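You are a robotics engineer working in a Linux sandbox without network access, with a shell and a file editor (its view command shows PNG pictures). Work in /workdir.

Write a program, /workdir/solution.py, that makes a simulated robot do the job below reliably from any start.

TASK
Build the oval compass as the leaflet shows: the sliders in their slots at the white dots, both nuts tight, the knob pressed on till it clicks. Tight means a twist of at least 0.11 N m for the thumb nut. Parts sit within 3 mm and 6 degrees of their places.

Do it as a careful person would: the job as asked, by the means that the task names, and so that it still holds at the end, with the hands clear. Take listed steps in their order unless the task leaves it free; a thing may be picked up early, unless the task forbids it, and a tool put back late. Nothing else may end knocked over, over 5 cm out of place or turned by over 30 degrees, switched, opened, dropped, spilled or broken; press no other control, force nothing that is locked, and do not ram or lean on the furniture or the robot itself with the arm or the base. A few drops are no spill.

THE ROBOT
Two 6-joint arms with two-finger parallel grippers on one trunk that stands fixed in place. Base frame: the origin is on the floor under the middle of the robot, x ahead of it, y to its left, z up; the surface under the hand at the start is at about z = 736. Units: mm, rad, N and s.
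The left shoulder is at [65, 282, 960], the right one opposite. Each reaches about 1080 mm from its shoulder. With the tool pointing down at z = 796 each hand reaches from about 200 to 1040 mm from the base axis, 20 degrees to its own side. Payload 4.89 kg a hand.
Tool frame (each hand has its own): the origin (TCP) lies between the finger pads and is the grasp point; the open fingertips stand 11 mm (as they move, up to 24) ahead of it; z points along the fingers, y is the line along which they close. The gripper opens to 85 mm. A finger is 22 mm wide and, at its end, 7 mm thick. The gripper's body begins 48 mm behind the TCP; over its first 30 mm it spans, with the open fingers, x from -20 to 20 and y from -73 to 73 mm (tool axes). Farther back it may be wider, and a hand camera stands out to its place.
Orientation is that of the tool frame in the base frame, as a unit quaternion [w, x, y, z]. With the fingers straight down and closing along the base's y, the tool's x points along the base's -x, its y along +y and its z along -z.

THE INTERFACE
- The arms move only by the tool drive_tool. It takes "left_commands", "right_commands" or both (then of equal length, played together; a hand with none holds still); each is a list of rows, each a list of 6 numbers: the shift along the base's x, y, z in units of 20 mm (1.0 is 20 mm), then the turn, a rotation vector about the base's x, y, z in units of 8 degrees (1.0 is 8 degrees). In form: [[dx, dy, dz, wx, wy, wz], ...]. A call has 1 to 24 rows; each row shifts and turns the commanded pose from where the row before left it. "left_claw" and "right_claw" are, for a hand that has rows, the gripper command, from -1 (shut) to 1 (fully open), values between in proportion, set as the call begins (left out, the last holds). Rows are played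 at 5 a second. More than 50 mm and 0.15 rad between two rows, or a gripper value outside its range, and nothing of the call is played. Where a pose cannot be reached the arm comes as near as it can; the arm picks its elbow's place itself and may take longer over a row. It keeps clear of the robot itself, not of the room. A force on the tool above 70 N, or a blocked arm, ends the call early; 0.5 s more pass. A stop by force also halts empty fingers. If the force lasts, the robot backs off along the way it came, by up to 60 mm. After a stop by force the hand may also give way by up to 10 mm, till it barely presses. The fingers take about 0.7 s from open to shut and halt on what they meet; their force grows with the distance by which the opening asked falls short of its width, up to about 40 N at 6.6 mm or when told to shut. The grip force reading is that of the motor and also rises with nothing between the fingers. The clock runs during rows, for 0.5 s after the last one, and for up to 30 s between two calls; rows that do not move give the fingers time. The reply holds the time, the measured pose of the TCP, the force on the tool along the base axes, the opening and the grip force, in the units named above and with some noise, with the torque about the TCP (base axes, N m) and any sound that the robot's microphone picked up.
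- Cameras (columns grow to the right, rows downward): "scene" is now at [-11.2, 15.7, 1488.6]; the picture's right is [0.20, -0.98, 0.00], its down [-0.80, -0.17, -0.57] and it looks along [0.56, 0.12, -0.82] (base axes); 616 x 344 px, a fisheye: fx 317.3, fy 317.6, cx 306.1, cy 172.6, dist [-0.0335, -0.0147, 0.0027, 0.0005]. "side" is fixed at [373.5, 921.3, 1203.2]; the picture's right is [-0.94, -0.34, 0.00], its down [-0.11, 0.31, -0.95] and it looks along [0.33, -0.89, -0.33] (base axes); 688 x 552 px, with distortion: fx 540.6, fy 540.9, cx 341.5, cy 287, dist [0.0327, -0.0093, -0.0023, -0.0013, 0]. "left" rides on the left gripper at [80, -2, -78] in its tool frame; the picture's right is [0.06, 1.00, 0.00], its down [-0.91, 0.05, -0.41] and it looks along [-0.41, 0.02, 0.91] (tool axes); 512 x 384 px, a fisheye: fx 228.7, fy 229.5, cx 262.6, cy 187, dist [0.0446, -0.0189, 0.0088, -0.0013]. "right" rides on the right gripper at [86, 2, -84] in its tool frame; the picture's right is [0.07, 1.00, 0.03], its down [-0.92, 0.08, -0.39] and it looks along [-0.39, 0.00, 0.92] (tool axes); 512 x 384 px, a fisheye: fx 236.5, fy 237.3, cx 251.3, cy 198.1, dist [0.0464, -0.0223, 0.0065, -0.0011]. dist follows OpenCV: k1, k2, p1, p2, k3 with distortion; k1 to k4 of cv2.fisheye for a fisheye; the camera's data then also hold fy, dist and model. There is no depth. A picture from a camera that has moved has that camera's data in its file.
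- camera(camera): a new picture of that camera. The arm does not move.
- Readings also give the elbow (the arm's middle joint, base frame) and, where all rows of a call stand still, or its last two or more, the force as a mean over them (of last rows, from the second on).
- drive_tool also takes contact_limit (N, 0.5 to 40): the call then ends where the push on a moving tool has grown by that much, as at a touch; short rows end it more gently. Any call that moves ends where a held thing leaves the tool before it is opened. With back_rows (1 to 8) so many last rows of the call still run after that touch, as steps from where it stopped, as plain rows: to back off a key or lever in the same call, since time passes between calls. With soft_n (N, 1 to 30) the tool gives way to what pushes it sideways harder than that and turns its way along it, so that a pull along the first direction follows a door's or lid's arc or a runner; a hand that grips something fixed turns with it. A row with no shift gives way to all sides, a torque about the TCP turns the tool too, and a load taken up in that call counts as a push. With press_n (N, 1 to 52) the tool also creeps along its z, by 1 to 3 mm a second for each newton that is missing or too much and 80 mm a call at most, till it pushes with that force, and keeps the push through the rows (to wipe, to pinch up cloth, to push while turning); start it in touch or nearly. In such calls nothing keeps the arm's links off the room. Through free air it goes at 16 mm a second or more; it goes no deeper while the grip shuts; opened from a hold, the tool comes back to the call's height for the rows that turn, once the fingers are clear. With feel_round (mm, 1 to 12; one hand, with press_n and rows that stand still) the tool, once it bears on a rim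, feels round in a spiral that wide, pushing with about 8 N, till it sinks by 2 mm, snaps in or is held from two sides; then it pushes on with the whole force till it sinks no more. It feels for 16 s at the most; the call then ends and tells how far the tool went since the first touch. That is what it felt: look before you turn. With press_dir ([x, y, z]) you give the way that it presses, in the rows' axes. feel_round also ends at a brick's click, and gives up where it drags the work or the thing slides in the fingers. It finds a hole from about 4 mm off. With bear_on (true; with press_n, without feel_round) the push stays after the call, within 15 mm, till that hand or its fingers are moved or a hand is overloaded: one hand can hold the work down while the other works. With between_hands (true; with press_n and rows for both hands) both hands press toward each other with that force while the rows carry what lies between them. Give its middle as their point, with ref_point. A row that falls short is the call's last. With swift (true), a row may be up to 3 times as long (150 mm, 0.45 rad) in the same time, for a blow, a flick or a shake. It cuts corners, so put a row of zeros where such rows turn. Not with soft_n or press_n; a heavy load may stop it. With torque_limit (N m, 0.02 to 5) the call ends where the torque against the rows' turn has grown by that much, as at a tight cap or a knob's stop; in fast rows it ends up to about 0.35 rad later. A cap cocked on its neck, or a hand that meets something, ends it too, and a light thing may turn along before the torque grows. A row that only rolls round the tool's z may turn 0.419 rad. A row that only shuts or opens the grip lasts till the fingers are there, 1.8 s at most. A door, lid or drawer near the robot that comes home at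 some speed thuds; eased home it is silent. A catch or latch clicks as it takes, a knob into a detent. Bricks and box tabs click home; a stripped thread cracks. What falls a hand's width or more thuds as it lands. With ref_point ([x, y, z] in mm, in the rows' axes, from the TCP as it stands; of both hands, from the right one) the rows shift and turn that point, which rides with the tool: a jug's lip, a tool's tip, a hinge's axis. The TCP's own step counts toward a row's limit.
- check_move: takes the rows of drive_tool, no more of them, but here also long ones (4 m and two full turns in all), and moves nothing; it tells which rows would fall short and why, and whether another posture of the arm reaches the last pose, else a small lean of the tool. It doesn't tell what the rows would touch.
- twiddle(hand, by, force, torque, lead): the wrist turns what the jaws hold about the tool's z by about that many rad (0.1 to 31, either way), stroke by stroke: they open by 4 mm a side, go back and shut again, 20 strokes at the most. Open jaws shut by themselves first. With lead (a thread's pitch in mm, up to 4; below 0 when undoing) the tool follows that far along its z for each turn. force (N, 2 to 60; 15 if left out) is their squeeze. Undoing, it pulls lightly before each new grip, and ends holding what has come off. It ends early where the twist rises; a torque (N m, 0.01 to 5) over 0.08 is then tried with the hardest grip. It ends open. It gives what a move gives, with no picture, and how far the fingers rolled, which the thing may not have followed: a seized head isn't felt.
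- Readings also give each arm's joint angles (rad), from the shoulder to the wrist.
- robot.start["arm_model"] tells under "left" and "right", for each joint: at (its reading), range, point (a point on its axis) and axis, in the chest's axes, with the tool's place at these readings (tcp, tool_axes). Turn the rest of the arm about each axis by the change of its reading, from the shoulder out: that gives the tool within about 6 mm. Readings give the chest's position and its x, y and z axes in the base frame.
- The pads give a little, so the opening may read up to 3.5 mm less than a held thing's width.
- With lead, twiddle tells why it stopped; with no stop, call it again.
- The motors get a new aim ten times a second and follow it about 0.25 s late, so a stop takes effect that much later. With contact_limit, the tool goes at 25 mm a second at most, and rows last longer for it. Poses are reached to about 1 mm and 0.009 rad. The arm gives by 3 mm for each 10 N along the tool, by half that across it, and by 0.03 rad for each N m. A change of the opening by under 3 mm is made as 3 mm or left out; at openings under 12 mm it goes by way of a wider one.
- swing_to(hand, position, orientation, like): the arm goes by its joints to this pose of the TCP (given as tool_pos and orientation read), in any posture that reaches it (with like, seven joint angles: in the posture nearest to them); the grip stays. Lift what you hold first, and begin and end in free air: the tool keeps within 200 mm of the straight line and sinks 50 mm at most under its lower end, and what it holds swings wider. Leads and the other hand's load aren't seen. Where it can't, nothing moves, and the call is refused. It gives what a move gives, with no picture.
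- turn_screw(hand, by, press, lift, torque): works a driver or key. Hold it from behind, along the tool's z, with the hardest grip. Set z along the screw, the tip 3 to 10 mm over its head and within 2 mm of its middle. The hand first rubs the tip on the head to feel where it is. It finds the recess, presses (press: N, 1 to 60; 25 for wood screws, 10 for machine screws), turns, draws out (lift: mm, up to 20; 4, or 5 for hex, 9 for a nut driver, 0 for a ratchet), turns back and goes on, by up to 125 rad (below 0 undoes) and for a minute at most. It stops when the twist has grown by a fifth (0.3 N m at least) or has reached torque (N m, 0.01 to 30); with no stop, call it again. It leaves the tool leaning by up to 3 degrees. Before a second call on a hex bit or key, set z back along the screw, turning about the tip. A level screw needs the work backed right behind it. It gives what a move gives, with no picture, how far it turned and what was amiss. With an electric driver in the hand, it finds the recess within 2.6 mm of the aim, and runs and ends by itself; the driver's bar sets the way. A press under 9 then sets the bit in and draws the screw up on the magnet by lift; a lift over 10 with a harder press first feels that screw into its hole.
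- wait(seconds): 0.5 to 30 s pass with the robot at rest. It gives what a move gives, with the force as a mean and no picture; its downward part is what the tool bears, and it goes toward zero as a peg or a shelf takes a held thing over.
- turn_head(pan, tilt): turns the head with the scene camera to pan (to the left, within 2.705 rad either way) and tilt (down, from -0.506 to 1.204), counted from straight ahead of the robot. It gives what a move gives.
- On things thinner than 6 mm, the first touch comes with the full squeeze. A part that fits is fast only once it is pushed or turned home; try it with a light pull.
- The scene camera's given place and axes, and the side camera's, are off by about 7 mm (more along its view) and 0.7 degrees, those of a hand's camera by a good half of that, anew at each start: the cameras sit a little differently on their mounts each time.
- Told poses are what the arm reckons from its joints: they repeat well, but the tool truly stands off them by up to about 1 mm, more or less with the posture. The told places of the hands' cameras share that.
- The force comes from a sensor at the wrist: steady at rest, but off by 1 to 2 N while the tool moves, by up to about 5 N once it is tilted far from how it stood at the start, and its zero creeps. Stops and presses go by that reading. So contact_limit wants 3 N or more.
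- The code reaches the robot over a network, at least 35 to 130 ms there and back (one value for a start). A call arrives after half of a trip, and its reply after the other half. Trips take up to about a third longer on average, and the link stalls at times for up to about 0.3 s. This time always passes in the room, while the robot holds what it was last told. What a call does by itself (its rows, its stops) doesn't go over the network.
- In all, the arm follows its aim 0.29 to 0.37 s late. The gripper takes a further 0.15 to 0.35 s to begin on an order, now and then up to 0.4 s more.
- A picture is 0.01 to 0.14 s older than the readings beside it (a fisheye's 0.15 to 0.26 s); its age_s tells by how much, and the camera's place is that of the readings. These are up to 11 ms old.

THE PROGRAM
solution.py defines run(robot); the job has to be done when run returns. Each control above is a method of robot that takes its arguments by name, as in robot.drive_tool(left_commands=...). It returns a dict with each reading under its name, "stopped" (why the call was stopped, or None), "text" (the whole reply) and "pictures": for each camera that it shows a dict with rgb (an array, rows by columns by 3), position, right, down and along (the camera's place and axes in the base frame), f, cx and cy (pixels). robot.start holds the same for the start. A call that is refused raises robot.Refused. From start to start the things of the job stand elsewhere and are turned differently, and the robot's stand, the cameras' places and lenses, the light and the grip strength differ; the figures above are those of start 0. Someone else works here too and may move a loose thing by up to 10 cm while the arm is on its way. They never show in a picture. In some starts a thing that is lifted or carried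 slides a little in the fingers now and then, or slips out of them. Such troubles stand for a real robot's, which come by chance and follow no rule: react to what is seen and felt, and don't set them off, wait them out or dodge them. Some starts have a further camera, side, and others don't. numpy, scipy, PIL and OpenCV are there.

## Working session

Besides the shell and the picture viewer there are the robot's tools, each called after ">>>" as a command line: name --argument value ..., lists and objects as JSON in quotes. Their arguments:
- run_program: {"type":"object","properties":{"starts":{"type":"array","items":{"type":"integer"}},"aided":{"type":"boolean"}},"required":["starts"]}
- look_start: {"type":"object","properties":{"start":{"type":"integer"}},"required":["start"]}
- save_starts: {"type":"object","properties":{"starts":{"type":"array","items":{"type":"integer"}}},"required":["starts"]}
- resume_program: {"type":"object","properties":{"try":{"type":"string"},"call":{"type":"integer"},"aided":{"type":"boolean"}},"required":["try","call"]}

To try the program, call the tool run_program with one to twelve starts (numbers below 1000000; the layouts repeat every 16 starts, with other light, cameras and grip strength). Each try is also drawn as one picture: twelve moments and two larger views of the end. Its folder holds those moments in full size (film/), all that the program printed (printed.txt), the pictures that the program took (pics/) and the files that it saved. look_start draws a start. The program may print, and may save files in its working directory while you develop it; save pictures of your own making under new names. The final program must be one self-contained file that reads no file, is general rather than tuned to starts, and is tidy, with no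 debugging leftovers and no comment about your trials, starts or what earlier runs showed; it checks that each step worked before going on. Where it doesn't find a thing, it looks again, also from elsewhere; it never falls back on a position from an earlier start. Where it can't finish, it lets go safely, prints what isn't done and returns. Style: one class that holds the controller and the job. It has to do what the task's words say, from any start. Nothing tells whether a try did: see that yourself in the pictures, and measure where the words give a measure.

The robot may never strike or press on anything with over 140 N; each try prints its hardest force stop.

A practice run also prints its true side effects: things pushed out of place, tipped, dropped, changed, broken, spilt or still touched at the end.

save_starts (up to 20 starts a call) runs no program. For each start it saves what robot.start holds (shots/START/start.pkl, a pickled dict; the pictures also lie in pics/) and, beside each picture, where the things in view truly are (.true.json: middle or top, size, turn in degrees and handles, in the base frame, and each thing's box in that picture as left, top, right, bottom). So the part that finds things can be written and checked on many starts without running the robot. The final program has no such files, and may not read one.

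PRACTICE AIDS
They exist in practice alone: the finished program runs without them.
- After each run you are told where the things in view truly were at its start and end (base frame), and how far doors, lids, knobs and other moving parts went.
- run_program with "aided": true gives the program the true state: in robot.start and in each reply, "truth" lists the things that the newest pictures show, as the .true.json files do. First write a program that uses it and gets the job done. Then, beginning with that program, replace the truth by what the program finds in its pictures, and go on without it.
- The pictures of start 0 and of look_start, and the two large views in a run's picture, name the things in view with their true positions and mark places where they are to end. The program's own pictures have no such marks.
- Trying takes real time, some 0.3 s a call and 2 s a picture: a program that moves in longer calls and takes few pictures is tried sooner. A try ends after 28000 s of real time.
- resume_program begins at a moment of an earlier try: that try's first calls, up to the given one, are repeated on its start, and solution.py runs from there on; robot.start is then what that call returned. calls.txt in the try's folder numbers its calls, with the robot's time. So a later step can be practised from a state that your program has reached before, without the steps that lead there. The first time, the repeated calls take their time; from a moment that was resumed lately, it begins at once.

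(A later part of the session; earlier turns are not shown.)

```bash
cd /workdir && sed -n 1,420p src/d_job.py
```

```text
# ---------------------------------------------------------------- the robot at work

STILL = [0.0] * 6
LEANS = (0, 12, -12, 22, -22, 30, -30, 60, -60, 68, -68, 90, -90, 115, -115, 150, -150, 180)
SPOTS = np.array([shift(x, y, 0) for x in range(430, 781, 25) for y in range(-300, 301, 25)])
TIGHT_TWIST = 0.19  # N m: the 0.11 that the task asks for, and a margin
TRIES = 7


class CompassBuilder:
    """Works with one hand at a time. Heights count from the table top, as that hand reckons it.
    A step that finds something amiss raises RuntimeError and is then tried anew."""

    def __init__(self, robot):
        self.robot, self.state, self.hand = robot, robot.start, HANDS[0]
        self.table = dict.fromkeys(HANDS, TABLE_GUESS)
        self.mount = dict.fromkeys(HANDS, np.eye(4))
        self.eye = {hand: carry(inv(self.told_pose(hand)), robot.start["pictures"][hand]["position"])
                    for hand in HANDS}
        self.table_tint, self.dots_used = {}, dict.fromkeys(HANDS, 0)
        self.scale, self.surveys, self.look_alikes = 1.0, 0, []
        self.heights = np.zeros(CELLS.shape[:2], np.float32)
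        self.parts = [SimpleNamespace(kind=kind, pose=None, seated=False, misses=0) for kind in
                      ("disc", "slider", "slider", "arm", "nut", "nut", "knob", "pencil")]
        self.disc, self.arm, self.knob, self.pencil = (self.parts[i] for i in (0, 3, 6, 7))
        self.sliders, self.nuts = self.parts[1:3], self.parts[4:6]
        self.held = self.grip = None
        self.chance = np.random.default_rng(0)

    # ------------------------------------------------------------ moving

    def told_pose(self, hand):
        pose = shift(self.state[f"{hand}_tool_pos"])
        pose[:3, :3] = Rotation.from_quat(np.roll(self.state[f"{hand}_orientation"], -1)).as_matrix()
        return pose

    def pose(self):
        return raised(self.told_pose(self.hand), -self.table[self.hand])

    def reading(self, name):
        return self.state[f"{self.hand}_{name}"]

    def upright(self, place, roll):
        """The tool's pose at this place with the fingers straight down and this roll of the wrist."""
        x, _, _, _ = wrist_axes(self.hand, place, -Z)
        return shift(place) @ turn(Z, heading(-x) - np.degrees(roll)) @ DOWN

    def drive(self, rows, gap=None, **limits):
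        """Plays the rows; returns why they were stopped, if they were."""
        if gap is not None:
            limits[f"{self.hand}_claw"] = float(np.clip(gap / 42.5 - 1, -1, 1))
        for first in range(0, len(rows), 24):
            commands = {f"{self.hand}_commands": np.array(rows[first:first + 24], float).tolist()}
            self.state = self.robot.drive_tool(**commands, **limits)
            if self.held:
                self.held.pose = self.pose() @ inv(self.grip.tool)
                if ("left the tool" in (self.state["stopped"] or "")
                        or self.reading("finger_gap") < 0.5 * self.grip.width):
                    lost, self.held = self.held, None
                    lost.pose = raised(lost.pose, -lost.pose[2, 3])
                    raise RuntimeError(f"the {lost.kind} left the fingers")
            if self.state["stopped"]:
                return self.state["stopped"]
        return None

    def move(self, *poses, gap=None, step=40.0):
        """Moves through free air along these poses."""
        rows = []
        for start, end in zip((self.pose(),) + poses, poses):
            rows += rows_between(self.hand, start, end, step) + [STILL]
        stopped = self.drive(rows + [STILL], gap)
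        if stopped:
            raise RuntimeError(f"a free move ended early: {stopped}")

    def off_by(self, pose):
        """How far the fingertips are from where this pose has them; a degree counts as 1.2 mm."""
        error = inv(pose @ shift(0, 0, 30)) @ self.pose() @ shift(0, 0, 30)
        return max(length(error[:3, 3]), 70 * Rotation.from_matrix(error[:3, :3]).magnitude())

    def align(self, pose):
        """Goes exactly to a near pose. The arm ignores small steps, so it gets there by a hop."""
        for _ in range(3):
            if self.off_by(pose) > 0.45:
                self.move(raised(pose, 4) @ turn(Z, 1.6), pose)
        if self.off_by(pose) > 2:
            raise RuntimeError("the arm does not reach its aim")

    def probe(self, pose, step=2.0):
        """Goes slowly towards a pose till the hand touches something; returns the way left."""
        self.drive(rows_between(self.hand, self.pose(), pose, step) + [STILL], contact_limit=4)
        return length(pose[:3, 3] - self.pose()[:3, 3])

    def rise(self, height, step=12.0):
        self.move(raised(self.pose(), height), step=step)

    def unload(self):
        """Takes a downward push off the work."""
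        self.drive([[0, 0, max(self.reading("ft_force")[2], 0) / 2.8 / 20, 0, 0, 0]])

    def span(self, gap=None):
        """Points that span the hand and what it holds, in the tool frame."""
        points = hand_points(self.reading("finger_gap") if gap is None else gap)
        if self.held:
            points = np.vstack([points, carry(inv(self.grip.tool), self.filling(self.held.kind))])
        return points

    def travel(self, pose, gap=None):
        """Goes up, across and down to a pose, as high as what stands on the way asks for."""
        start = self.pose()
        floor = min(start[2, 3], pose[2, 3])
        ends = [raised(end, floor - end[2, 3]) for end in (start, pose)]
        depth = depths_in(self.obstacles(self.held), 10, way(self.hand, *ends, 60), self.span(gap)).max()
        over = [raised(end, max(floor + depth + 14 - end[2, 3], 0)) for end in (start, pose)]
        stops = [stop for stop, end in zip(over, (start, pose)) if stop[2, 3] > end[2, 3] + 1]
        self.move(*stops, pose, gap=gap, step=25.0 if self.held else 40.0)

    def park(self):
        rest = shift(480, 400 * SIDE[self.hand], 250) @ DOWN
        if self.off_by(rest) > 10:
            self.travel(rest, gap=30)

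    def use(self, hand):
        if hand != self.hand:
            self.park()
            self.hand = hand

    # ------------------------------------------------------------ what is where

    def bodies(self, kind, pose=np.eye(4)):
        return [carry(pose, body * self.scale) for body in BODIES[kind]]

    def placed(self, parts):
        return [body for part in parts if part and part.pose is not None
                for body in self.bodies(part.kind, part.pose)]

    def filling(self, kind):
        """Points all over a part, in its own frame."""
        corners = [body[::1 + len(body) // 40] for body in self.bodies(kind)]
        return np.vstack([c.mean(0) + (c - c.mean(0)) * (share, share, 1) for c in corners
                          for share in np.linspace(1, 0, 2 + int(np.ptp(c[:, 0]) / 30))])

    def middle(self, part):
        corners = np.vstack(self.bodies(part.kind)[:OUTLINED[part.kind]])
        return carry(part.pose, (corners.min(0) + corners.max(0)) / 2)

    def on(self, part, place):
        """A place given on a part of scale 1, as a pose over the table."""
        return part.pose @ resized(place, self.scale)

    def obstacles(self, *left_out):
        return with_bodies(self.heights, self.placed(
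            [part for part in self.parts if all(part is not other for other in left_out)]))

    def chart(self, *views):
        """Takes what the views show into the map of heights."""
        seen = np.min([heights_seen(view, self.placed(self.parts)) for view in views], 0)
        below = ((length(CELLS[..., :2] - views[-1].pose[:2, 3]) < 120)
                 & (sample(grow(views[-1].clear, -6), project(views[-1], CELLS)) > 0.5))
        self.heights = np.minimum(seen, np.maximum(self.heights, LEVELS[5] * below))

    # ------------------------------------------------------------ looking

    def settle(self, view):
        """Gives the view its camera's true pose, as far as that is known by now."""
        view.pose = raised(view.told, -self.table[view.hand]) @ self.mount[view.hand]
        return view

    def snap(self):
        view = read_picture(self.robot.camera(camera=self.hand)["pictures"][self.hand])
        view.hand = self.hand
        self.settle(view)
        pixels = np.dstack(np.mgrid[:view.rgb.shape[0], :view.rgb.shape[1]][::-1])
        gripper = draw(view, [carry(self.pose(), b) for b in gripper_bodies(self.reading("finger_gap"))])
        view.clear = ((length(pixels - view.centre) < 1.08 * view.focal[0])
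                      & ~grow(gripper, 2 if self.dots_used[self.hand] else 10))
        view.clear[[0, -1]] = view.clear[:, [0, -1]] = False
        if self.hand not in self.table_tint:
            beneath = length(at_height(view, pixels, 0) - (650, view.pose[1, 3], 0)) < 190
            self.table_tint[self.hand] = np.median(view.tint[view.clear & beneath], 0)
        sort_colours(view, self.table_tint[self.hand])
        return view

    def look_at(self, point, attitude, distance=165.0, ray=(-0.1, 0, 1)):
        """A view of a point along a ray (in tool axes), with the hand in about this attitude. It
        backs off, and leans towards its shoulder, as far as room and reach make it."""
        towards = unit((LEFT_SHOULDER * (1, SIDE[self.hand], 1) - point) * (1, 1, 0))
        choices = [(lean, more) for lean in range(0, 50, 4) for more in range(0, 160, 15)]
        poses = np.array([shift(point) @ turn(np.cross(Z, towards), lean) @ shift(-attitude[:3, 3])
                          @ attitude @ shift(-self.eye[self.hand] - (distance + more) * unit(np.array(ray)))
                          for lean, more in choices])
        gap = None if self.held else 30
        depths = depths_in(self.obstacles(self.held), 15, poses, self.span(gap)).max(1)
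        costs = np.dot(choices, (1, 0.25)) + 5 * np.maximum(depths + 20, 0)
        self.travel(poses[np.argmin(costs + 1e4 * ~in_reach(self.hand, poses, 0))], gap)
        return self.snap()

    def sweep(self):
        """Views of the whole table from both hands, from other places each time."""
        views = []
        for hand in sorted(HANDS, key=lambda other: other != self.hand):
            self.use(hand)
            for x, y, lean in ((600, 270, 0), (780, 270, 20), (780, 70, 20), (570, 60, 0)):
                dx, dy, yaw = self.chance.uniform(-40, 40, 3) * min(self.surveys, 1)
                self.travel(shift(x + dx, (y + dy) * SIDE[hand], 230) @ turn(Z, yaw) @ turn(Y, -lean) @ DOWN, 5)
                views.append(self.snap())
        self.surveys += 1
        return views

    def survey(self):
        """Finds the disc and the loose parts anywhere on the table and maps what else is there."""
        views = self.sweep()
        disc = max(map(sight_disc, views), key=lambda found: found.score)
        if disc.score < 0.3:
            raise RuntimeError("the disc is not to be seen")
        if self.disc.pose is None:
            self.scale, self.disc.pose = disc.scale, shift(disc.place)
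        self.shift_assembly(shift(disc.place - self.disc.pose[:3, 3]) @ self.disc.pose)
        if not any(self.dots_used.values()):
            self.heights = np.min([heights_seen(view, self.placed(self.parts)) for view in views], 0)
            self.calibrate(HANDS[int(disc.place[1] < 0)])
        views = [self.settle(view) for view in views]
        for kind in COLOUR:
            self.take_stock(views, kind)
        self.heights = np.min([heights_seen(view, self.placed(self.parts)) for view in views], 0)

    def take_stock(self, views, kind):
        """Puts the loose parts of a kind where the views agree best on seeing one."""
        built = self.placed([part for part in self.parts if part.seated])
        found = [sightings(view, kind, self.scale, built) for view in views]
        taken = [place for other, place in self.look_alikes if other == kind]
        near = 45 if kind == "arm" else 18

        def support(one):
            return one.score + sum(max([other.score ** 3 for other in seen
                                        if length(other.place - one.place) < near], default=0) for seen in found)

        for part in (part for part in self.parts if part.kind == kind and not part.seated):
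            free = [one for seen in found for one in seen if one.score > 0.4
                    and all(length((one.place - place)[:2]) > 24 for place in taken)]
            part.pose = max(free, key=support).pose if free else None
            taken += [self.middle(part)] if free else []

    def calibrate(self, hand):
        """Learns on the disc's dots how this hand's camera sits, and the height of the table."""
        self.use(hand)
        centre, views = self.middle(self.disc), []
        for i in range(9):
            attitude = turn(carry(turn(Z, 137 * i), X), 20) @ self.upright(centre, 0.5 * i - 2)
            ray = (0.22 * np.cos(2.1 * i) - 0.15, 0.4 * np.sin(2.1 * i), 1)
            views.append(self.look_at(centre, attitude, 180 + 20 * (i % 3), ray))
            found = sight_disc(views[-1])
            centre = found.place if found.score > 0.3 else centre
        mount, dots, agreement = fit_mount(views)
        if len(dots) == 0 or agreement < 0.7:
            self.shift_assembly(shift((centre - self.disc.pose[:3, 3]) * (1, 1, 0)) @ self.disc.pose)
            raise RuntimeError("the views of the disc's dots do not agree")
        if len(dots) == len(DOTS):
            self.scale = np.sqrt(dots.var(0).sum() / DOTS.var(0).sum())
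        self.mount[hand], self.dots_used[hand] = mount, len(dots)
        for other in HANDS:
            if other == hand or not self.dots_used[other]:
                self.table[other] = dots[:, 2].mean() - DISC_TOP * self.scale
        self.see_disc(self.settle(views[-1]))

    def fit(self, views, kind, pose, slack, **options):
        holes = [hole * self.scale for hole in HOLES.get(kind, ())]
        return fit_pose(views, self.bodies(kind)[:OUTLINED[kind]], pose, slack, holes, **options)

    def sight_part(self, view, part):
        """The patch near the part's last known place that looks most like it."""
        others = self.placed([other for other in self.parts if other.seated])
        place = self.middle(part)
        found = [one for one in sightings(view, part.kind, self.scale, others)
                 if one.score > 0.4 and length((one.place - place)[:2]) < 170]
        return max(found, key=lambda one: one.score - length((one.place - place)[:2]) / 500, default=None)

    def examine(self, part):
        """Measures how a loose part lies, from aslant and from above. Tells whether it is there."""
        for side in (1, -1, 1):
            views, seen = [], []
            for slant, distance in ((0.5 * side, 215), (0, 175 if part is self.arm else 150)):
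                place = self.middle(part)
                attitude = self.across(place, part) if part is self.arm else self.upright(place, 0.0)
                views.append(self.look_at(place, attitude @ spin(0.5 * slant * X), distance, (-0.05, -slant / 2, 1)))
                seen.append(self.sight_part(views[-1], part))
                part.pose = seen[-1].pose if seen[-1] else part.pose
            if not any(seen) and side < 0:
                break
            if all(seen) and self.measure(part, views, seen):
                self.chart(*views)
                return True
        return False

    def measure(self, part, views, seen):
        """Tries each way in which the part may lie against the views; keeps the one that fits best.
        It may lean or lie on something only if it is higher than it would be on the table."""
        lift = meeting_point([v.pose[:3, 3] for v in views], [one.place for one in seen]) - seen[-1].place
        half_turn = shift(seen[-1].place) @ turn(Z, 180) @ shift(-seen[-1].place)
        guesses = seen[-1].guesses + [half_turn @ pose for pose in seen[-1].guesses
                                      if part is self.arm or abs(pose[2, 2]) < 0.9]
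        hidden = self.placed([other for other in self.parts if other.seated])
        middle = carry(inv(part.pose), self.middle(part))
        fits = [self.fit(views, part.kind, guess, (6, 6, 0.1, 0, 0, 12), hidden=hidden) for guess in guesses]
        if max(match for _, match in fits) < (0.95 if part is self.arm else 0.65):
            for guess in guesses:
                pose, match = self.fit(views, part.kind, shift(lift) @ guess, (6, 6, 6, 15, 15, 12),
                                       hidden=hidden, reaches=(9, 6, 4, 3, 2, 2))
                if (carry(pose, middle) - carry(guess, middle))[2] > 2.5:
                    fits.append((pose, match - 0.05))
        pose, match = max(fits, key=lambda fit: fit[1] + 0.05 * (fit[0][2, 2] > 0.9))
        part.pose = pose if match > 0.45 else part.pose
        return match > 0.45

    def shift_assembly(self, disc_pose):
        motion = disc_pose @ inv(self.disc.pose)
        for part in self.parts:
            if part.seated or part is self.disc:
                part.pose = motion @ part.pose

    def see_disc(self, view):
        """Measures the disc's place on its rim, and its heading on the dots while they show."""
        found = sight_disc(view)
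        if found.score < 0.2:
            return False
        self.shift_assembly(shift(found.place - self.disc.pose[:3, 3]) @ self.disc.pose)
        pose, match = self.fit([view], "disc", self.disc.pose, (5, 5, 0, 0, 0, 0),
                               hidden=self.placed([self.held, self.arm]))
        dots = at_height(view, sight_dots(view, pose[:3, 3]), DISC_TOP * self.scale)
        self.shift_assembly(pose if self.arm.seated else fit_dots(pose, dots, self.scale))
        return match > 0.4

    def see_slider(self, view, slider):
        """Measures a slider in its slot, on its neck and stud."""
        bodies, hidden = self.bodies("slider")[1:], self.placed([self.held])
        tries = [slider.pose @ shift(x, 0, 0) for x in range(-40, 41, 2)]
        neck = block([(12, 2), (6, 2)], NECK_TOP, NECK_TOP) * self.scale
        guess = max(tries, key=lambda pose: sample(view.masks["light"][0], project(view, carry(pose, neck))).mean()
                    - 1e-3 * length(pose[:3, 3] - slider.pose[:3, 3]))
        slider.pose, match = fit_pose([view], bodies, guess, (5, 0.5, 0, 0, 0, 1), hidden=hidden, pivot=guess)
        return match > 0.45

    def see_arm(self, view):
        """Measures the arm on its studs, and with it the parts that it carries and links."""
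        riders = [part for part in self.parts[4:] if part.seated]
        mounts = [inv(self.arm.pose) @ part.pose for part in riders]
        guess = self.sight_arm(view)
        hidden = self.placed([self.held])
        covers = sum((self.bodies(part.kind, guess @ mount) for part, mount in zip(riders, mounts)), hidden)
        holes = [] if self.pencil.seated else [HOLES["arm"][-1] * self.scale]
        pose, match = fit_pose([view], self.bodies("arm"), guess, (6, 6, 0, 0, 0, 6), holes, covers, (9, 5, 3, 2))
        studs = [pose @ shift(x * self.scale, 0, 0) for x in STUD_HOLES]
        for i, nut in enumerate(self.nuts):
            if nut.seated:
                studs[i], nut_match = self.fit([view], "nut", shift(studs[i][:2, 3], nut.pose[2, 3]),
                                               (3, 3, 0, 0, 0, 0), hidden=hidden)
                match = min(match, nut_match)
        if match < 0.4:
            return False
        self.arm.pose = pose
        for part, mount in zip(riders, mounts):
            part.pose = pose @ mount
        spokes = [(stud - self.disc.pose)[:3, 3] * (1, 1, 0) for stud in studs]
        self.disc.pose = shift(self.disc.pose[:3, 3]) @ turn(Z, heading(np.cross(Z, spokes[0]) + spokes[1]))
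        for slider, nut, seat, stud in zip(self.sliders, self.nuts, SLIDER_SEATS, studs):
            slider.pose = self.on(self.disc, seat)
            slider.pose[:2, 3] = stud[:2, 3]
            nut.pose = stud if nut.seated else nut.pose
        return True

    def sight_arm(self, view):
        """Of all poses that the studs let the arm take on the disc, the one most like the view."""
        swings = np.array([resized(swung(angle), self.scale) for angle in range(-36, 54, 3)])
        headings = self.disc.pose @ np.array([turn(Z, angle) for angle in range(0, 360, 3)])
        poses = (headings[:, None] @ swings).reshape(-1, 4, 4)

        def count(colour, points):
            places = self.scale * np.array(points) @ poses[:, :3, :3].transpose(0, 2, 1) + poses[:, None, :3, 3]
            return sample(view.masks[colour][0] & view.clear, project(view, places)).sum(1)

        votes = (count("warm", [(x, y, ARM_TOP) for x in range(-82, 83, 4) for y in (-8, 8)])
                 - count("warm", along_loop(block([(88, 14)], ARM_TOP, ARM_TOP)[[0, 2, 6, 4]], 4)[0]))
        for nut, x in zip(self.nuts, STUD_HOLES):
            votes += nut.seated * count("dark", circle(10, ARM_TOP + NUT_TOP, x, 16))
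        return poses[np.argmax(votes - 0.1 * length((poses - self.arm.pose)[:, :3, 3]))]

    def across(self, place, part):
        """An upright tool pose from which a long part shows from side to side of the picture."""
        pose = self.upright(place, 0.0)
        return pose @ turn(-Z, wrap(heading(part.pose[:3, 0]) - heading(pose[:3, 1]), 180))

    def inspect(self, place, attitude=None):
        """Looks down on a place on the disc and measures what has been built so far."""
        for attempt in range(4):
            point = self.on(self.disc, place)[:3, 3]
            if self.arm.seated or attitude is None:
                attitude = self.across(point, self.arm) if self.arm.seated else self.upright(point, 0.0)
            view = self.look_at(point, attitude, 165 + 25 * attempt)
            if not self.see_disc(view):
                if attempt == 1 and not self.held:
                    self.survey()
            elif length(self.on(self.disc, place)[:3, 3] - point) < 20:
                if not self.arm.seated or self.see_arm(view):
                    return view
        raise RuntimeError("the compass does not look as it should")

    def slider_errors(self):
        """How far each slider stands from its dots."""
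        return [length((slider.pose - self.on(self.disc, seat))[:2, 3]) if slider.seated else np.inf
                for slider, seat in zip(self.sliders, SLIDER_SEATS)]

    # ------------------------------------------------------------ picking and placing

    def grips(self, part):
        """Every way to take the part as it lies, with the tool's pose in the part's frame."""
        poses = [part.pose @ turn(Z, twist) for twist in range(0, 180, SYMMETRY[part.kind])]
        if part is self.arm and abs(part.pose[2, 1]) > 0.1:
            cant = part.pose[2, 1]
            poses += [raised(part.pose @ spin(-np.arcsin(cant) * X), -11 * self.scale * abs(cant))]
        found = []
        for pose, hold, lean in itertools.product(poses, HOLDS[part.kind], LEANS):
```

```bash
cd /workdir && sed -n 421,900p src/d_job.py; cat src/z_debug.py
```

```text
            tips = shift(hold.point * self.scale) @ turn(Z, hold.angle) @ turn(Y, lean) @ DOWN
            rest = np.eye(4) if abs(lean) < 80 else resized(RESTS[part.kind][:2][-1], self.scale)
            frames = (pose @ tips, rest @ tips)
            if any(frame[2, 2] > -0.3 or abs(frame[2, 1]) > 0.4 for frame in frames):
                continue
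            width = hold.width * self.scale
            floors = (1.2, max(hold.floor * self.scale, 1.0) if abs(lean) < 80 else 1.0)
            depth = min(hold.depth, *((frame[2, 3] - floor - np.abs(frame[2, :2]) @ (11, width / 2 + 12))
                                      / -frame[2, 2] for frame, floor in zip(frames, floors)))
            if depth + 11 * abs(np.sin(np.radians(lean))) > 2:
                found.append(SimpleNamespace(
                    pose=pose, tool=tips @ shift(0, 0, depth - tip_length(width)), lean=abs(lean), rest=rest,
                    width=width, gap=width + hold.play,
                    cost=hold.cost + 0.5 * (hold.depth - depth) + 40 * abs(frames[0][2, 1])
                    + 10 * (lean != 0) + 0.15 * abs(lean) + 60 * (abs(lean) > 80)
                    + 60 * (abs(lean) > 80 and abs(pose[2, 2]) < 0.5)))
        return found

    def effort(self, hand, poses, gap, heights):
        """What speaks against each of these tool poses; infinite where it is out of reach."""
        points = hand_points(gap)
        lowest = (poses[:, 2, :3] @ points[points[:, 2] < 0].T).min(1) + poses[:, 2, 3]
        costs = crowding(heights, poses, points) + 1.5 * roll_of(hand, poses) ** 2
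        return np.where(in_reach(hand, poses) & (lowest > 8), costs, np.inf)

    def free_spot(self, hand, part, grip):
        """The best pose in which to put the part down on the table from this grip, and its cost."""
        if grip.lean < 80:
            rests = [turn(Z, yaw) for yaw in range(0, 360, 30)]
        else:
            rests = [turn(Z, 180 + yaw - heading(grip.rest[:3, 2])) @ grip.rest for yaw in (-30, 0, 30)]
        poses = (SPOTS[:, None] @ np.array(rests)).reshape(-1, 4, 4)
        poses = poses[in_reach(hand, poses @ grip.tool)]
        if len(poses) == 0:
            return None, np.inf
        heights = self.obstacles(part)
        if part is self.disc:
            costs = self.work_place_costs(poses)
        else:
            ground = np.diag([1, 1, 0, 1]) @ poses
            costs = crowding(heights, ground, self.filling(part.kind)[::3], (15, 30, 50))
            costs += 0.03 * length((poses - self.disc.pose)[:, :2, 3]) + 0.05 * np.maximum(poses[:, 0, 3] - 650, 0)
        costs += 0.01 * length((poses - part.pose)[:, :2, 3])
        best = np.argsort(costs)[:200]
        costs = costs[best] + self.effort(hand, poses[best] @ grip.tool, grip.gap, heights)
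        return poses[best[costs.argmin()]], costs.min()

    def work_place_costs(self, poses):
        """What speaks against building on a disc at each of these poses: both hands must reach all
        of it, and there must be room round it, round the arm's end and for the circling camera."""
        heights = self.obstacles(self.disc)
        end = carry(ARM_SEAT, circle(20, 0, PENCIL_HOLE, 6)) * (1, 1, 0)
        ground = np.vstack([circle(r, 0, count=r // 4) for r in (20, 50, 85)] + [end]) * self.scale
        costs = crowding(heights, poses, np.vstack([ground, circle(150, 100, count=24)]), (15, 30, 50))
        for hand, corner in itertools.product(HANDS, np.vstack([circle(80, 0, count=4), end[:1]])):
            tools = np.tile(DOWN, (len(poses), 1, 1))
            tools[:, :, 3] = poses @ np.r_[corner * self.scale + 60 * Z, 1]
            costs += 1000 * ~in_reach(hand, tools)
        return costs

    def choose_grip(self, part, seat):
        """The best hand and grip. The grip is `direct` if it can take the part to its seat at once."""
        grips, heights, choices = self.grips(part), self.obstacles(part), []
        for hand in HANDS if grips else ():
            costs = self.effort(hand, np.array([g.pose @ g.tool for g in grips]), grips[0].gap, heights)
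            costs += 3 * (hand != self.hand) + self.chance.uniform(0, 8 * part.misses, len(grips))
            choices += [(cost + grip.cost, hand, grip) for cost, grip in zip(costs, grips) if cost < np.inf]
        for _, hand, grip in sorted(choices, key=lambda choice: choice[0])[:25]:
            grip.direct = seat is not None and (
                grip.lean < 80 if part is self.pencil else grip.lean == 0 and part.pose[2, 2] > 0.997)
            _, cost = self.seating(hand, part, grip, seat) if grip.direct else self.free_spot(hand, part, grip)
            if cost < np.inf:
                return hand, grip
        part.pose = None
        raise RuntimeError(f"no hand can take the {part.kind} as it lies")

    def seating(self, hand, part, grip, seat):
        """The best of the poses in which the part fills its seat, and its cost."""
        poses = seat @ np.array([turn(Z, twist) for twist in range(0, 360, SYMMETRY[part.kind])])
        heights = self.obstacles(part, self.disc, self.arm, *self.sliders)
        costs = self.effort(hand, poses @ grip.tool, grip.gap, heights)
        return poses[costs.argmin()], costs.min()

    def find(self, part, seat=None):
        """Measures the part with the hand that suits it best; returns that hand's best grip."""
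        hand = None
        for _ in range(5):
            if part.pose is None:
                self.survey()
            if part.pose is None:
                self.look_alikes.clear()
                continue
            place = self.middle(part)
            if hand is None:
                near = in_reach(self.hand, self.upright(place + 24 * Z, 0.0))
                hand = self.hand if near else HANDS[int(place[1] < 0)]
            if not self.dots_used[hand]:
                self.calibrate(hand)
            self.use(hand)
            if part is self.disc:
                self.chart(self.inspect(np.eye(4)))
            elif not self.examine(part):
                self.look_alikes.append((part.kind, place))
                part.pose = hand = None
                continue
            hand, grip = self.choose_grip(part, seat)
            if hand == self.hand:
                return grip
        raise RuntimeError(f"the {part.kind} is not to be found")

    def grasp(self, part, grip):
        """Comes down round the part and closes on it."""
        pose = grip.pose @ grip.tool
        top = np.vstack(self.placed([part]))[:, 2].max()
        above = raised(pose, max(top + 12 - carry(pose, 24 * Z)[2], 22))
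        self.travel(above, grip.gap)
        if part is self.disc:
            self.align(above)
        part.misses += 1
        if self.probe(pose, 3.0) > 3.5:
            raise RuntimeError(f"the fingers met something on their way to the {part.kind}")
        self.drive([STILL] * 2, gap=0)
        if not -3.5 < self.reading("finger_gap") - grip.width < 4:
            raise RuntimeError(f"the jaws did not close on the {part.kind}")
        part.misses = 0
        slip = (inv(pose) @ self.pose())[:3, 3]
        grip.tool = grip.tool @ shift(slip * (1, 0, 1))

    def pick(self, part, grip):
        self.grasp(part, grip)
        self.held, self.grip = part, grip
        self.rise(32 if part is self.pencil else 16, step=6.0)

    def let_go(self, play=10.0):
        """Opens the jaws a little and draws the hand up, clear of the part."""
        tall, self.held = self.held is self.pencil, None
        self.drive([STILL] * 2, gap=self.reading("finger_gap") + play)
        self.rise(55 if tall else 30)

    def put_down(self):
        """Sets what the hand holds on a free spot of the table, upright if the grip allows it."""
        part, grip = self.held, self.grip
        spot, _ = self.free_spot(self.hand, part, grip)
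        self.travel(raised(spot @ grip.tool, 16))
        self.probe(raised(spot @ grip.tool, -6))
        self.let_go(grip.gap - grip.width)
        part.pose = spot

    def fetch(self, part, seat):
        """Takes the part in a grip that can seat it, by way of the table where it has to."""
        for _ in range(5):
            grip = self.find(part, seat)
            self.pick(part, grip)
            if grip.direct:
                return
            self.put_down()
        raise RuntimeError(f"the {part.kind} does not come to stand where it can be taken")

    def present(self, part, seat_of, viewpoint):
        """Fetches the part and measures both it and the compass anew. `seat_of` gives the part's
        seat by the newest measures. Returns the tool's pose that has the part in it."""
        self.fetch(part, seat_of())
        seat, _ = self.seating(self.hand, part, self.grip, seat_of())
        twist = inv(seat_of()) @ seat
        view = self.inspect(viewpoint, seat @ self.grip.tool)
        self.see_held(view)
        return view, lambda: seat_of() @ twist @ self.grip.tool

    def see_held(self, view):
        pass

    def insert(self, seat, depth):
        """Lowers the held part from `depth` over its seat into it; tries a little aside if it
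        lands on a rim."""
        for aside in ((0, 0), (1.3, 0), (-1.3, 0), (0, 1.3), (0, -1.3)):
            aim = shift(carry(turn(Z, heading(seat[:3, 1]) - 90), np.r_[aside, 0])) @ seat
            self.travel(raised(aim, depth + 8))
            self.align(raised(aim, depth + 4))
            if self.probe(raised(aim, -3), 1.5) < 3 + min(depth / 2, 6):
                return
        raise RuntimeError(f"the {self.held.kind} does not go into its place")

    # ------------------------------------------------------------ the leaflet's steps

    def arm_near_disc(self, margin):
        points = carry(inv(self.disc.pose) @ self.arm.pose, np.linspace(-85, 85, 35)[:, None] * X * self.scale)
        return length(points[:, :2]).min() < (DISC_RADIUS + 11) * self.scale + margin

    def lay_out_disc(self):
        if not any(self.dots_used.values()):
            self.survey()
        for _ in range(4):
            if self.arm.pose is None or self.arm_near_disc(25):
                grip = self.find(self.arm)
                if not self.arm_near_disc(8):
                    break
                self.pick(self.arm, grip)
                self.put_down()
        if self.work_place_costs(self.disc.pose[None])[0] > 25:
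            self.pick(self.disc, self.find(self.disc))
            self.put_down()
            self.dots_used = {hand: min(count, 1) for hand, count in self.dots_used.items()}
        for hand in sorted(HANDS, key=lambda other: other != self.hand):
            if self.dots_used[hand] < len(DOTS):
                self.calibrate(hand)

    def fit_slider(self, index):
        slider, place = self.sliders[index], SLIDER_SEATS[index]
        if not slider.seated:
            entry = place @ shift(SLOT_ENTRY - length(place[:2, 3]), 0, 0)
            _, aim = self.present(slider, lambda: self.on(self.disc, entry), shift(10, -10, DISC_TOP))
            self.insert(aim(), 8 * self.scale)
            self.held = None
            self.drive([STILL] * 2, gap=14)
            self.drive([STILL] * 2, gap=0)
            self.probe(shift((self.on(self.disc, place) - self.on(self.disc, entry))[:3, 3]) @ self.pose(), 3.0)
            self.let_go()
            slider.pose, slider.seated = self.on(self.disc, place), True
        for _ in range(3):
            if not self.see_slider(self.inspect(place @ shift(-12, 0, 0)), slider):
                slider.seated = False
                raise RuntimeError("the slider is not in its slot")
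            if self.slider_errors()[index] < 0.8:
                return
            self.nudge(slider, self.on(self.disc, place), shift(0, 0, 12), 6, 90)
        raise RuntimeError("the slider does not stay at its dots")

    def nudge(self, part, pose, tips, width, angle):
        """Takes a built-in part with the fingertips at this place on it and slides it to a pose."""
        tools = np.array([resized(tips, self.scale) @ turn(Z, angle + half) @ DOWN @ shift(0, 0, -24.3)
                          for half in (0, 180)])
        tool = tools[np.abs(roll_of(self.hand, pose @ tools)).argmin()]
        grip = SimpleNamespace(pose=part.pose, tool=tool, width=width * self.scale, gap=width + 10)
        self.grasp(part, grip)
        self.probe(pose @ inv(part.pose) @ self.pose())
        self.let_go()
        part.pose = pose

    def fit_arm(self):
        def seat():
            first, second = (self.on(slider, shift(0, 0, NECK_TOP))[:3, 3] for slider in self.sliders)
            return (shift((first + second) / 2) @ turn(Z, heading(second - first))
                    @ shift(-np.mean(STUD_HOLES) * self.scale, 0, 0))

        if not self.arm.seated:
            view, aim = self.present(self.arm, seat, shift(10, -15, DISC_TOP))
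            self.insert(aim(), (STUD_TOP - NECK_TOP) * self.scale)
            self.let_go()
            self.arm.pose, self.arm.seated = seat(), True
        self.true_up()

    def true_up(self):
        """Checks that the sliders stand at their dots, and swings the arm till they do."""
        for _ in range(4):
            view = self.inspect(ARM_SEAT @ shift(-10, 0, ARM_TOP))
            if max(self.slider_errors()) < 1.3:
                return view
            tips, width = (shift(PIN, 0, 15), 18) if self.knob.seated else (shift(PIN, 0, 9), 6)
            self.nudge(self.arm, self.on(self.disc, ARM_SEAT), tips, width, 0)
        raise RuntimeError("the sliders do not stay at their dots")

    def fit_nut(self, index):
        nut, place = self.nuts[index], shift(STUD_HOLES[index], 0, ARM_TOP + THREAD_LENGTH)
        if not nut.seated:
            _, aim = self.present(nut, lambda: self.on(self.arm, place), ARM_SEAT @ place)
            self.insert(aim(), (STUD_TOP - NECK_TOP - ARM_TOP - THREAD_LENGTH) * self.scale)
            self.held, nut.seated, nut.turned, nut.tight = None, True, 0.0, False
            nut.pose = shift(nut.pose[:2, 3], self.on(self.arm, place)[2, 3])
        elif not nut.tight:
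            self.inspect(ARM_SEAT @ place)
            self.travel(self.upright(self.middle(nut) + 45 * Z, 0.0), 34)
            self.probe(raised(self.pose(), -22))
        if not nut.tight:
            self.run_down(nut)
            self.let_go(8)
        self.true_up()

    def roll(self, angle, step=0.4):
        """Rows that roll the tool about its own z."""
        count = int(np.ceil(abs(angle) / step))
        return [[0, 0, 0, 0, 0, -np.degrees(angle / count) / 8]] * count if count else []

    def take_nut(self, nut, roll):
        """Opens round the nut, rolls the wrist back to this angle and centres it on the nut."""
        self.unload()
        self.drive([STILL] + self.roll(roll - self.reading("joint angles")[-1]), gap=24.6 * self.scale + 8)
        sunk = min(nut.turned / (2 * np.pi) * THREAD_PITCH, THREAD_LENGTH * self.scale)
        aim = self.upright(nut.pose[:3, 3] + (5.5 + tip_length(25) - sunk) * Z, roll)
        self.align(aim)

    def run_down(self, nut):
        """Screws the nut down stroke by stroke. A push on it keeps the disc from turning along."""
        width = 24.6 * self.scale
        for _ in range(12):
            self.take_nut(nut, -2.8)
            stopped = self.drive([STILL] + self.roll(5.6), gap=width - 3.5, press_n=8, torque_limit=0.1)
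            nut.turned += self.reading("joint angles")[-1] + 2.8
            if self.reading("finger_gap") < width - 2.5:
                raise RuntimeError("the jaws did not close on the nut")
            if stopped and self.tighten(nut):
                if nut.turned < 0.6 * 2 * np.pi * THREAD_LENGTH / THREAD_PITCH:
                    raise RuntimeError("the nut binds before it is down")
                nut.tight = True
                nut.pose[2, 3] = self.arm.pose[2, 3] + ARM_TOP * self.scale
                return
        raise RuntimeError("the nut does not get tight")

    def tighten(self, nut):
        """Turns on in small steps; tells whether the twist at the wrist got high enough."""
        self.take_nut(nut, -1.0)
        self.drive([STILL] * 5, gap=0, press_n=15)
        slack = self.reading("moment")[2]
        for _ in range(20):
            self.drive(self.roll(0.035))
            if self.reading("moment")[2] - max(slack, 0) > TIGHT_TWIST:
                self.unload()
                return True
        return False

    def fit_knob(self):
        place = shift(PIN, 0, ARM_TOP)
        if not self.knob.seated:
            _, aim = self.present(self.knob, lambda: self.on(self.arm, place), ARM_SEAT @ place)
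            self.insert(aim(), (PIN_TOP - ARM_TOP) * self.scale)
            self.let_go()
            self.knob.pose, self.knob.seated, self.knob.clicked = self.on(self.arm, place), True, False
        if not self.knob.clicked:
            self.inspect(ARM_SEAT @ place)
            top = self.upright(self.on(self.knob, shift(0, 0, KNOB_TOP))[:3, 3] + tip_length(0) * Z, 0.0)
            self.travel(raised(top, 14), 0)
            self.align(raised(top, 8))
            if not 0.5 < self.probe(raised(top, -4), 1.5) < 9:
                raise RuntimeError("the knob is not on its pin")
            for force in (20, 30, 40, 52):
                self.drive([STILL] * 6, press_n=force)
                self.knob.clicked = any(sound in str(self.state.get("heard")) for sound in ("snap", "click"))
                if self.knob.clicked:
                    break
            self.unload()
            self.rise(25)
            if not self.knob.clicked:
                raise RuntimeError("the knob did not click")
        self.true_up()

    def fit_pencil(self):
        place = shift(PENCIL_HOLE, 0, ARM_TOP - COLLAR_FOOT)
        if not self.pencil.seated:
            _, aim = self.present(self.pencil, lambda: self.on(self.arm, place), ARM_SEAT @ shift(40, 0, ARM_TOP))
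            self.insert(aim(), COLLAR_FOOT * self.scale)
            self.let_go()
            self.pencil.pose, self.pencil.seated = self.on(self.arm, place), True
        self.true_up()

    # ------------------------------------------------------------ the job

    def recover(self):
        """Leaves the hand empty and clear of the work."""
        if self.held:
            self.rise(25)
            self.put_down()
        else:
            self.let_go()

    def attempt(self, name, step, *arguments):
        for tries in range(TRIES + 1):
            try:
                if tries:
                    self.recover()
                if tries < TRIES:
                    step(*arguments)
                    return True
            except (RuntimeError, self.robot.Refused) as trouble:
                print(f"{name}: {trouble}")
        return False

    def build(self):
        steps = [("disc", self.lay_out_disc), ("first slider", self.fit_slider, 0),
                 ("second slider", self.fit_slider, 1), ("arm", self.fit_arm),
                 ("first nut", self.fit_nut, 0), ("second nut", self.fit_nut, 1),
                 ("knob", self.fit_knob), ("pencil", self.fit_pencil)]
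        self.use(HANDS[1])
        while steps and self.attempt(*steps[0]):
            del steps[0]
        self.park()
        print("Not done: " + ", ".join(step[0] for step in steps) if steps else "The compass is built.")


def run(robot):
    CompassBuilder(robot).build()


import pickle, time, traceback, gzip
np.set_printoptions(suppress=True)
NAMES={'disc':'slotted disc','slider':'stud slider','arm':'drawing arm','nut':'thumb nut','knob':'guide knob','pencil':'collared pencil'}
def fmt(x):
    if isinstance(x,SimpleNamespace):
        if hasattr(x,'kind'): return x.kind
        if hasattr(x,'lean'): return f"grip(lean {x.lean} cost {x.cost:.1f} direct {getattr(x,'direct',None)} at {carry(x.tool,24*Z).round(1)})"
        if hasattr(x,'score'): return f"sight({x.score:.2f} {x.place.round()})"
        if hasattr(x,'rgb'): return f"v{x.n}"
        return 'ns'
    if isinstance(x,np.ndarray):
        if x.shape==(4,4): return f"<{x[:3,3].round(1)} h{heading(x[:3,0]):.1f} t{angle_between(x[:3,2],Z):.1f}>"
        return str(x.round(1)) if x.size<8 else 'arr'
    if isinstance(x,(tuple,list)): return '('+', '.join(map(fmt,x))+')' if len(x)<7 else f'[{len(x)}]'
    if isinstance(x,float): return f'{x:.2f}'
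    return 'fn' if callable(x) else str(x)
class Spy:
    def __init__(s,r): s.r=r; s.start=r.start; s.Refused=r.Refused; s.n=0; s.truth=[]
    def __getattr__(s,k):
        def f(**kw):
            out=getattr(s.r,k)(**kw); s.n+=1
            if k=='camera': s.truth=out.get('truth') or []; s.pic=out['pictures'][kw['camera']]
            return out
        return f
class Debug(CompassBuilder):
    depth=0; nv=0; logf=None
    def log(s,*a):
        if Debug.logf is None: Debug.logf=open('log.txt','w')
        print(f"{s.robot.n:3d} {s.state['time']:5.0f}",' '*s.depth,*a,file=Debug.logf,flush=True)
    def versus(s,part):
        if part.pose is None: return f'{part.kind} None'
        c=np.vstack(s.bodies(part.kind)); lo=c.min(0)*(1,1,0); m=carry(part.pose,(lo+c.max(0))/2)+s.table[s.hand]*Z
        ts=[t for t in s.robot.truth if t['name']==NAMES[part.kind]]
        if not ts: return f'{part.kind} {fmt(part.pose)}'
        t=min(ts,key=lambda t:length(m-t['centre']))
        return f"{part.kind} {fmt(part.pose)} ERR {(m-t['centre']).round(1)} true yaw {t['yaw']} tilt {t['tilt']}"
    def snap(s):
        v=super().snap(); v.n=Debug.nv; Debug.nv+=1
        pic=dict(s.robot.pic); pic['rgb']=cv2.imencode('.png',np.asarray(pic['rgb'],np.uint8))[1]
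        pickle.dump(dict(pic=pic,hand=s.hand,state={k:x for k,x in s.state.items() if k!='pictures'},truth=s.robot.truth,call=s.robot.n,
            me={k:(x.astype(np.uint8) if k=='heights' else x) for k,x in vars(s).items() if k not in('robot','state','depth')}),gzip.open(f'v{v.n:03d}.pkl','wb',1))
        s.log(f'snap v{v.n}',s.hand,fmt(s.pose())); return v
    def drive(s,rows,gap=None,**k):
        try: return super().drive(rows,gap,**k)
        finally:
            if k or s.state['stopped'] or s.state.get('heard') or gap==0: s.log('drive',len(rows),gap and round(gap,1),k,fmt(s.pose()),'F',s.reading('ft_force'),'M',s.reading('moment')[2],'gap',s.reading('finger_gap'),(s.state['stopped'] or '')[:70],s.state.get('heard') or '')
def spy(name,after=None):
    def f(s,*a,**k):
        s.depth+=1
        try: out=getattr(CompassBuilder,name)(s,*a,**k)
        except RuntimeError as e:
            s.depth-=1; s.log(name,fmt(a),'RAISED',e); raise
        s.depth-=1; s.log(name,fmt(a),'->',fmt(out),after(s,*a) if after else ''); return out
    setattr(Debug,name,f)
for n in 'choose_grip probe insert put_down nudge tighten true_up lay_out_disc fit_slider fit_arm fit_nut fit_knob fit_pencil sight_part recover grasp'.split(): spy(n)
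spy('fit'); spy('align',lambda s,p:f'off {s.off_by(p):.2f}')
spy('measure',lambda s,p,*a:s.versus(p)); spy('see_disc',lambda s,v:s.versus(s.disc))
spy('see_slider',lambda s,v,p:s.versus(p)+fmt(s.slider_errors())); spy('see_arm',lambda s,v:s.versus(s.arm)+fmt(s.slider_errors()))
spy('see_held',lambda s,*v:s.versus(s.held))
spy('calibrate',lambda s,h:f"{s.mount[h][:3,3].round(2)} {(cv2.Rodrigues(s.mount[h][:3,:3])[0].ravel()*100).round(2)} table {s.table[h]:.2f} k {s.scale:.4f} dots {s.dots_used[h]}")
spy('survey',lambda s:'\n      '+'\n      '.join(s.versus(p) for p in s.parts))
def run(robot):
    t=time.time(); b=Debug(Spy(robot))
    try: b.build()
    finally: print('views',Debug.nv,'real',round(time.time()-t),'cpu',round(time.process_time()))
```

```bash
cd /workdir && cat tmp/ed.py tmp/off.py tmp/lg tmp/mkexp.sh; echo ------; cat tmp/t4.py; echo -----; cat tmp/t3.py; ls; ls -d */ | head -50; ls runs | tail -40
```

```text
def edit(name,*pairs):
    p='/workdir/src/'+name; s=open(p).read()
    for a,b in zip(pairs[::2],pairs[1::2]):
        assert s.count(a)==1,(s.count(a),a)
        s=s.replace(a,b)
    open(p,'w').write(s)
def redef(name,fn,text):
    import re
    p='/workdir/src/'+name; s=open(p).read()
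    m=re.search(r'^( *)def '+fn+r'\(',s,re.M); ind=m.group(1)
    e=re.compile(r'\n(\n+) {0,%d}\S'%len(ind)).search(s,m.end())
    end=e.start()+1 if e else len(s.rstrip('\n'))+1
    s=s[:m.start()]+text.strip('\n')+'\n'+s[end:] if text else s[:m.start()]+s[end:].lstrip('\n')
    open(p,'w').write(s)
exec(open('/workdir/tmp/dev.py').read())
import gzip
np.set_printoptions(suppress=True,linewidth=200)
def raw(run,n):
    d=pickle.load(gzip.open(glob.glob(f'/workdir/runs/{run}/v{n:03d}.pkl')[0]))
    d['pic']['rgb']=cv2.imdecode(d['pic']['rgb'],1); return d
def load(run,n,me=None):
    """builder as at view n (or as at view `me`) and the view"""
    d=raw(run,n); m=d['me'] if me is None else raw(run,me)['me']
    b=CompassBuilder.__new__(CompassBuilder); vars(b).update(m); b.heights=b.heights.astype(np.float32)
    b.state=d['state']; b.hand=d['hand']
    b.robot=SimpleNamespace(camera=lambda camera:{'pictures':{camera:d['pic']}})
    v=b.snap(); v.truth=d['truth']; v.call=d['call']; return b,v
def P(x): return f"<{x[:3,3].round(1)} h{heading(x[:3,0]):.1f} t{angle_between(x[:3,2],Z):.1f}>"
def classes(v):
    im=np.zeros(v.rgb.shape,np.uint8);im[v.clear]=110
    im[v.table]=PAL['table']; im[v.teal]=PAL['teal']; im[v.masks['pencil'][0]&v.clear]=PAL['green']
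    for k,c in(('nut','dark'),('slider','light'),('arm','warm')): im[v.masks[k][0]&v.clear]=PAL[c]
    return im
NAMES={'disc':'slotted disc','slider':'stud slider','arm':'drawing arm','nut':'thumb nut','knob':'guide knob','pencil':'collared pencil'}
def nviews(run): return len(glob.glob(f'/workdir/runs/{run}/v*.pkl'))
def crop(v,p,im=None,half=40,size=200,text=''):
    c=project(v,p); s=size/2/half
    o=cv2.warpAffine((v.rgb if im is None else im).astype(np.uint8),np.array([[s,0,size/2-s*c[0]],[0,s,size/2-s*c[1]]]),(size,size),flags=cv2.INTER_CUBIC)[::-1,::-1].copy()
    cv2.putText(o,text,(2,12),0,0.4,(255,255,0)); return o
def true(b,v,kind): return [(np.array(t['centre'])-b.table[v.hand]*Z,t) for t in v.truth if t['name']==NAMES[kind]]
#!/bin/bash
# lg run from to [exclude-regex] [width]
awk -v a=$2 -v b=$3 '$1+0>=a && $1+0<=b' /workdir/runs/$1/log.txt | grep -Ev "^ *[0-9]+ +[0-9]+ +(${4:-fit |snap|sight_part|align})" | sed -E 's/ +/ /g; s/stopped in row [0-9]+ \([a-z ]+\): //; s/the force on the tool changed by.*/TOUCH/; s/None \{.contact_limit.: 4\}/c4/; s/\[ /[/g; s/ \]/]/g' | cut -c1-${5:-170}
#!/bin/bash
# mkexp.sh run view  < body (python using b)
cd /workdir; ./mk.sh >/dev/null
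cat >> solution.py <<EOT

def run(robot):
    b=Debug.__new__(Debug); d=pickle.load(gzip.open('/workdir/runs/$1/v%03d.pkl'%$2)); vars(b).update(d['me'])
    b.heights=b.heights.astype(np.float32); b.robot=Spy(robot); b.state=robot.start
    def S(t=''): print(t,fmt(b.pose()),b.reading('ft_force'),b.reading('moment'),b.reading('finger_gap'),(b.state['stopped'] or '')[:200],b.state.get('heard') or '')
EOT
sed 's/^/    /' >> solution.py
------
# survey evaluation
exec(open('tmp/off.py').read())
for run in sorted(sum((glob.glob('runs/'+a) for a in sys.argv[1:]),[])):
    run=run[5:]; views=[]
    me=next((n for n in range(17,nviews(run)) if any(raw(run,n)['me']['dots_used'].values())),None)
    if me is None: continue
    for n in range(8): b,v=load(run,n,me); views.append(v)
    for p in b.parts[1:]: p.pose=None
    txt=''
    for kind in AREA:
        b.take_stock(views,kind)
        ts=sum((true(b,v,kind) for v in views),[])
        found=[s for v in views for s in sightings(v,kind,b.scale)]
        d=lambda p:min([length((p-t[0])[:2]) for t in ts],default=999)
        good=[s.score for s in found if d(s.place)<25]; bad=[s.score for s in found if d(s.place)>=25]
        txt+=f" | {kind[:3]} "+','.join('None' if p.pose is None else f'{d(b.middle(p)):.0f}' for p in b.parts if p.kind==kind)+f" +{max(good,default=0):.2f} -{max(bad,default=0):.2f}"
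    print(run,txt)
-----
exec(open('tmp/off.py').read())
import re
E=[]
for run in ['021_start%d'%i for i in (0,1,3,4,5,6,7)]:
    for n in re.findall(r'see_arm \(v(\d+)',open(f'runs/{run}/log.txt').read()):
        b,v=load(run,int(n)); self=b; view=v; b.see_disc(v)
        riders = [part for part in self.parts[4:] if part.seated]
        mounts = [inv(self.arm.pose) @ part.pose for part in riders]
        guess = self.sight_arm(view)
        hidden = self.placed([self.held])
        covers = sum((self.bodies(part.kind, guess @ mount) for part, mount in zip(riders, mounts)), hidden)
        holes = [] if self.pencil.seated else [HOLES["arm"][-1] * self.scale]
        pose, match = fit_pose([view], self.bodies("arm"), guess, (6, 6, 0.3, 0, 2, 6), holes, covers, (9, 6,4, 3, 2),pivot=guess@shift(-22*b.scale,0,0))
        row=[];txt=''
        for i,x in enumerate(STUD_HOLES):
            st=level(pose@shift(x*b.scale,0,0))
            ts=true(b,v,'nut' if b.nuts[i].seated else 'slider'); 
            if not ts: row+=[np.nan]*4;continue
            p=min(ts,key=lambda e:length((e[0]-st[:3,3])[:2]))[0]
            if b.nuts[i].seated: s2,m=b.fit([v],'nut',shift(st[:2,3],22.5*b.scale),(3,3,0,0,0,0),hidden=hidden)
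            else: s2,m=fit_pose([v],[turned((3,14.5),(3,27),(1.9,28.5))*b.scale],shift(st[:2,3],8*b.scale),(2,2,0,0,0,0),hidden=hidden,reaches=(3,2,2))
            e=[(pose[:3,:3].T@(s[:3,3]-p)*(1,1,0))[:2] for s in (st,s2)]
            row+=[*e[0],*e[1]]; txt+=f" {'N' if b.nuts[i].seated else 'S'} {e[0].round(1)} {e[1].round(1)} {m:.2f}"
        E.append(row)
        if np.nanmax(np.abs(row))>1.3 or match<0.8: print(run[-1],n,f'{match:.2f} pitch {np.degrees(pose[2,0]):.1f}',txt)
print(len(E),np.nanmean(E,0).round(2),np.nanstd(E,0).round(2))
exp_head.py
lib0.py
mk.sh
pics
runs
shots
solution.py
src
start0
tmp
pics/
runs/
shots/
src/
start0/
tmp/
002_start8
003_start0
004_start0
006_start0
007_start0
008_start14
009_start14
010_start14
011_start14
012_start14
013_start14
014_start14
015_start14
016_start14
017_start14
018_start14
019_start14
020_start0
020_start4
020_start6
020_start8
021_start0
021_start1
021_start2
021_start3
021_start4
021_start5
021_start6
021_start7
022_start0
```

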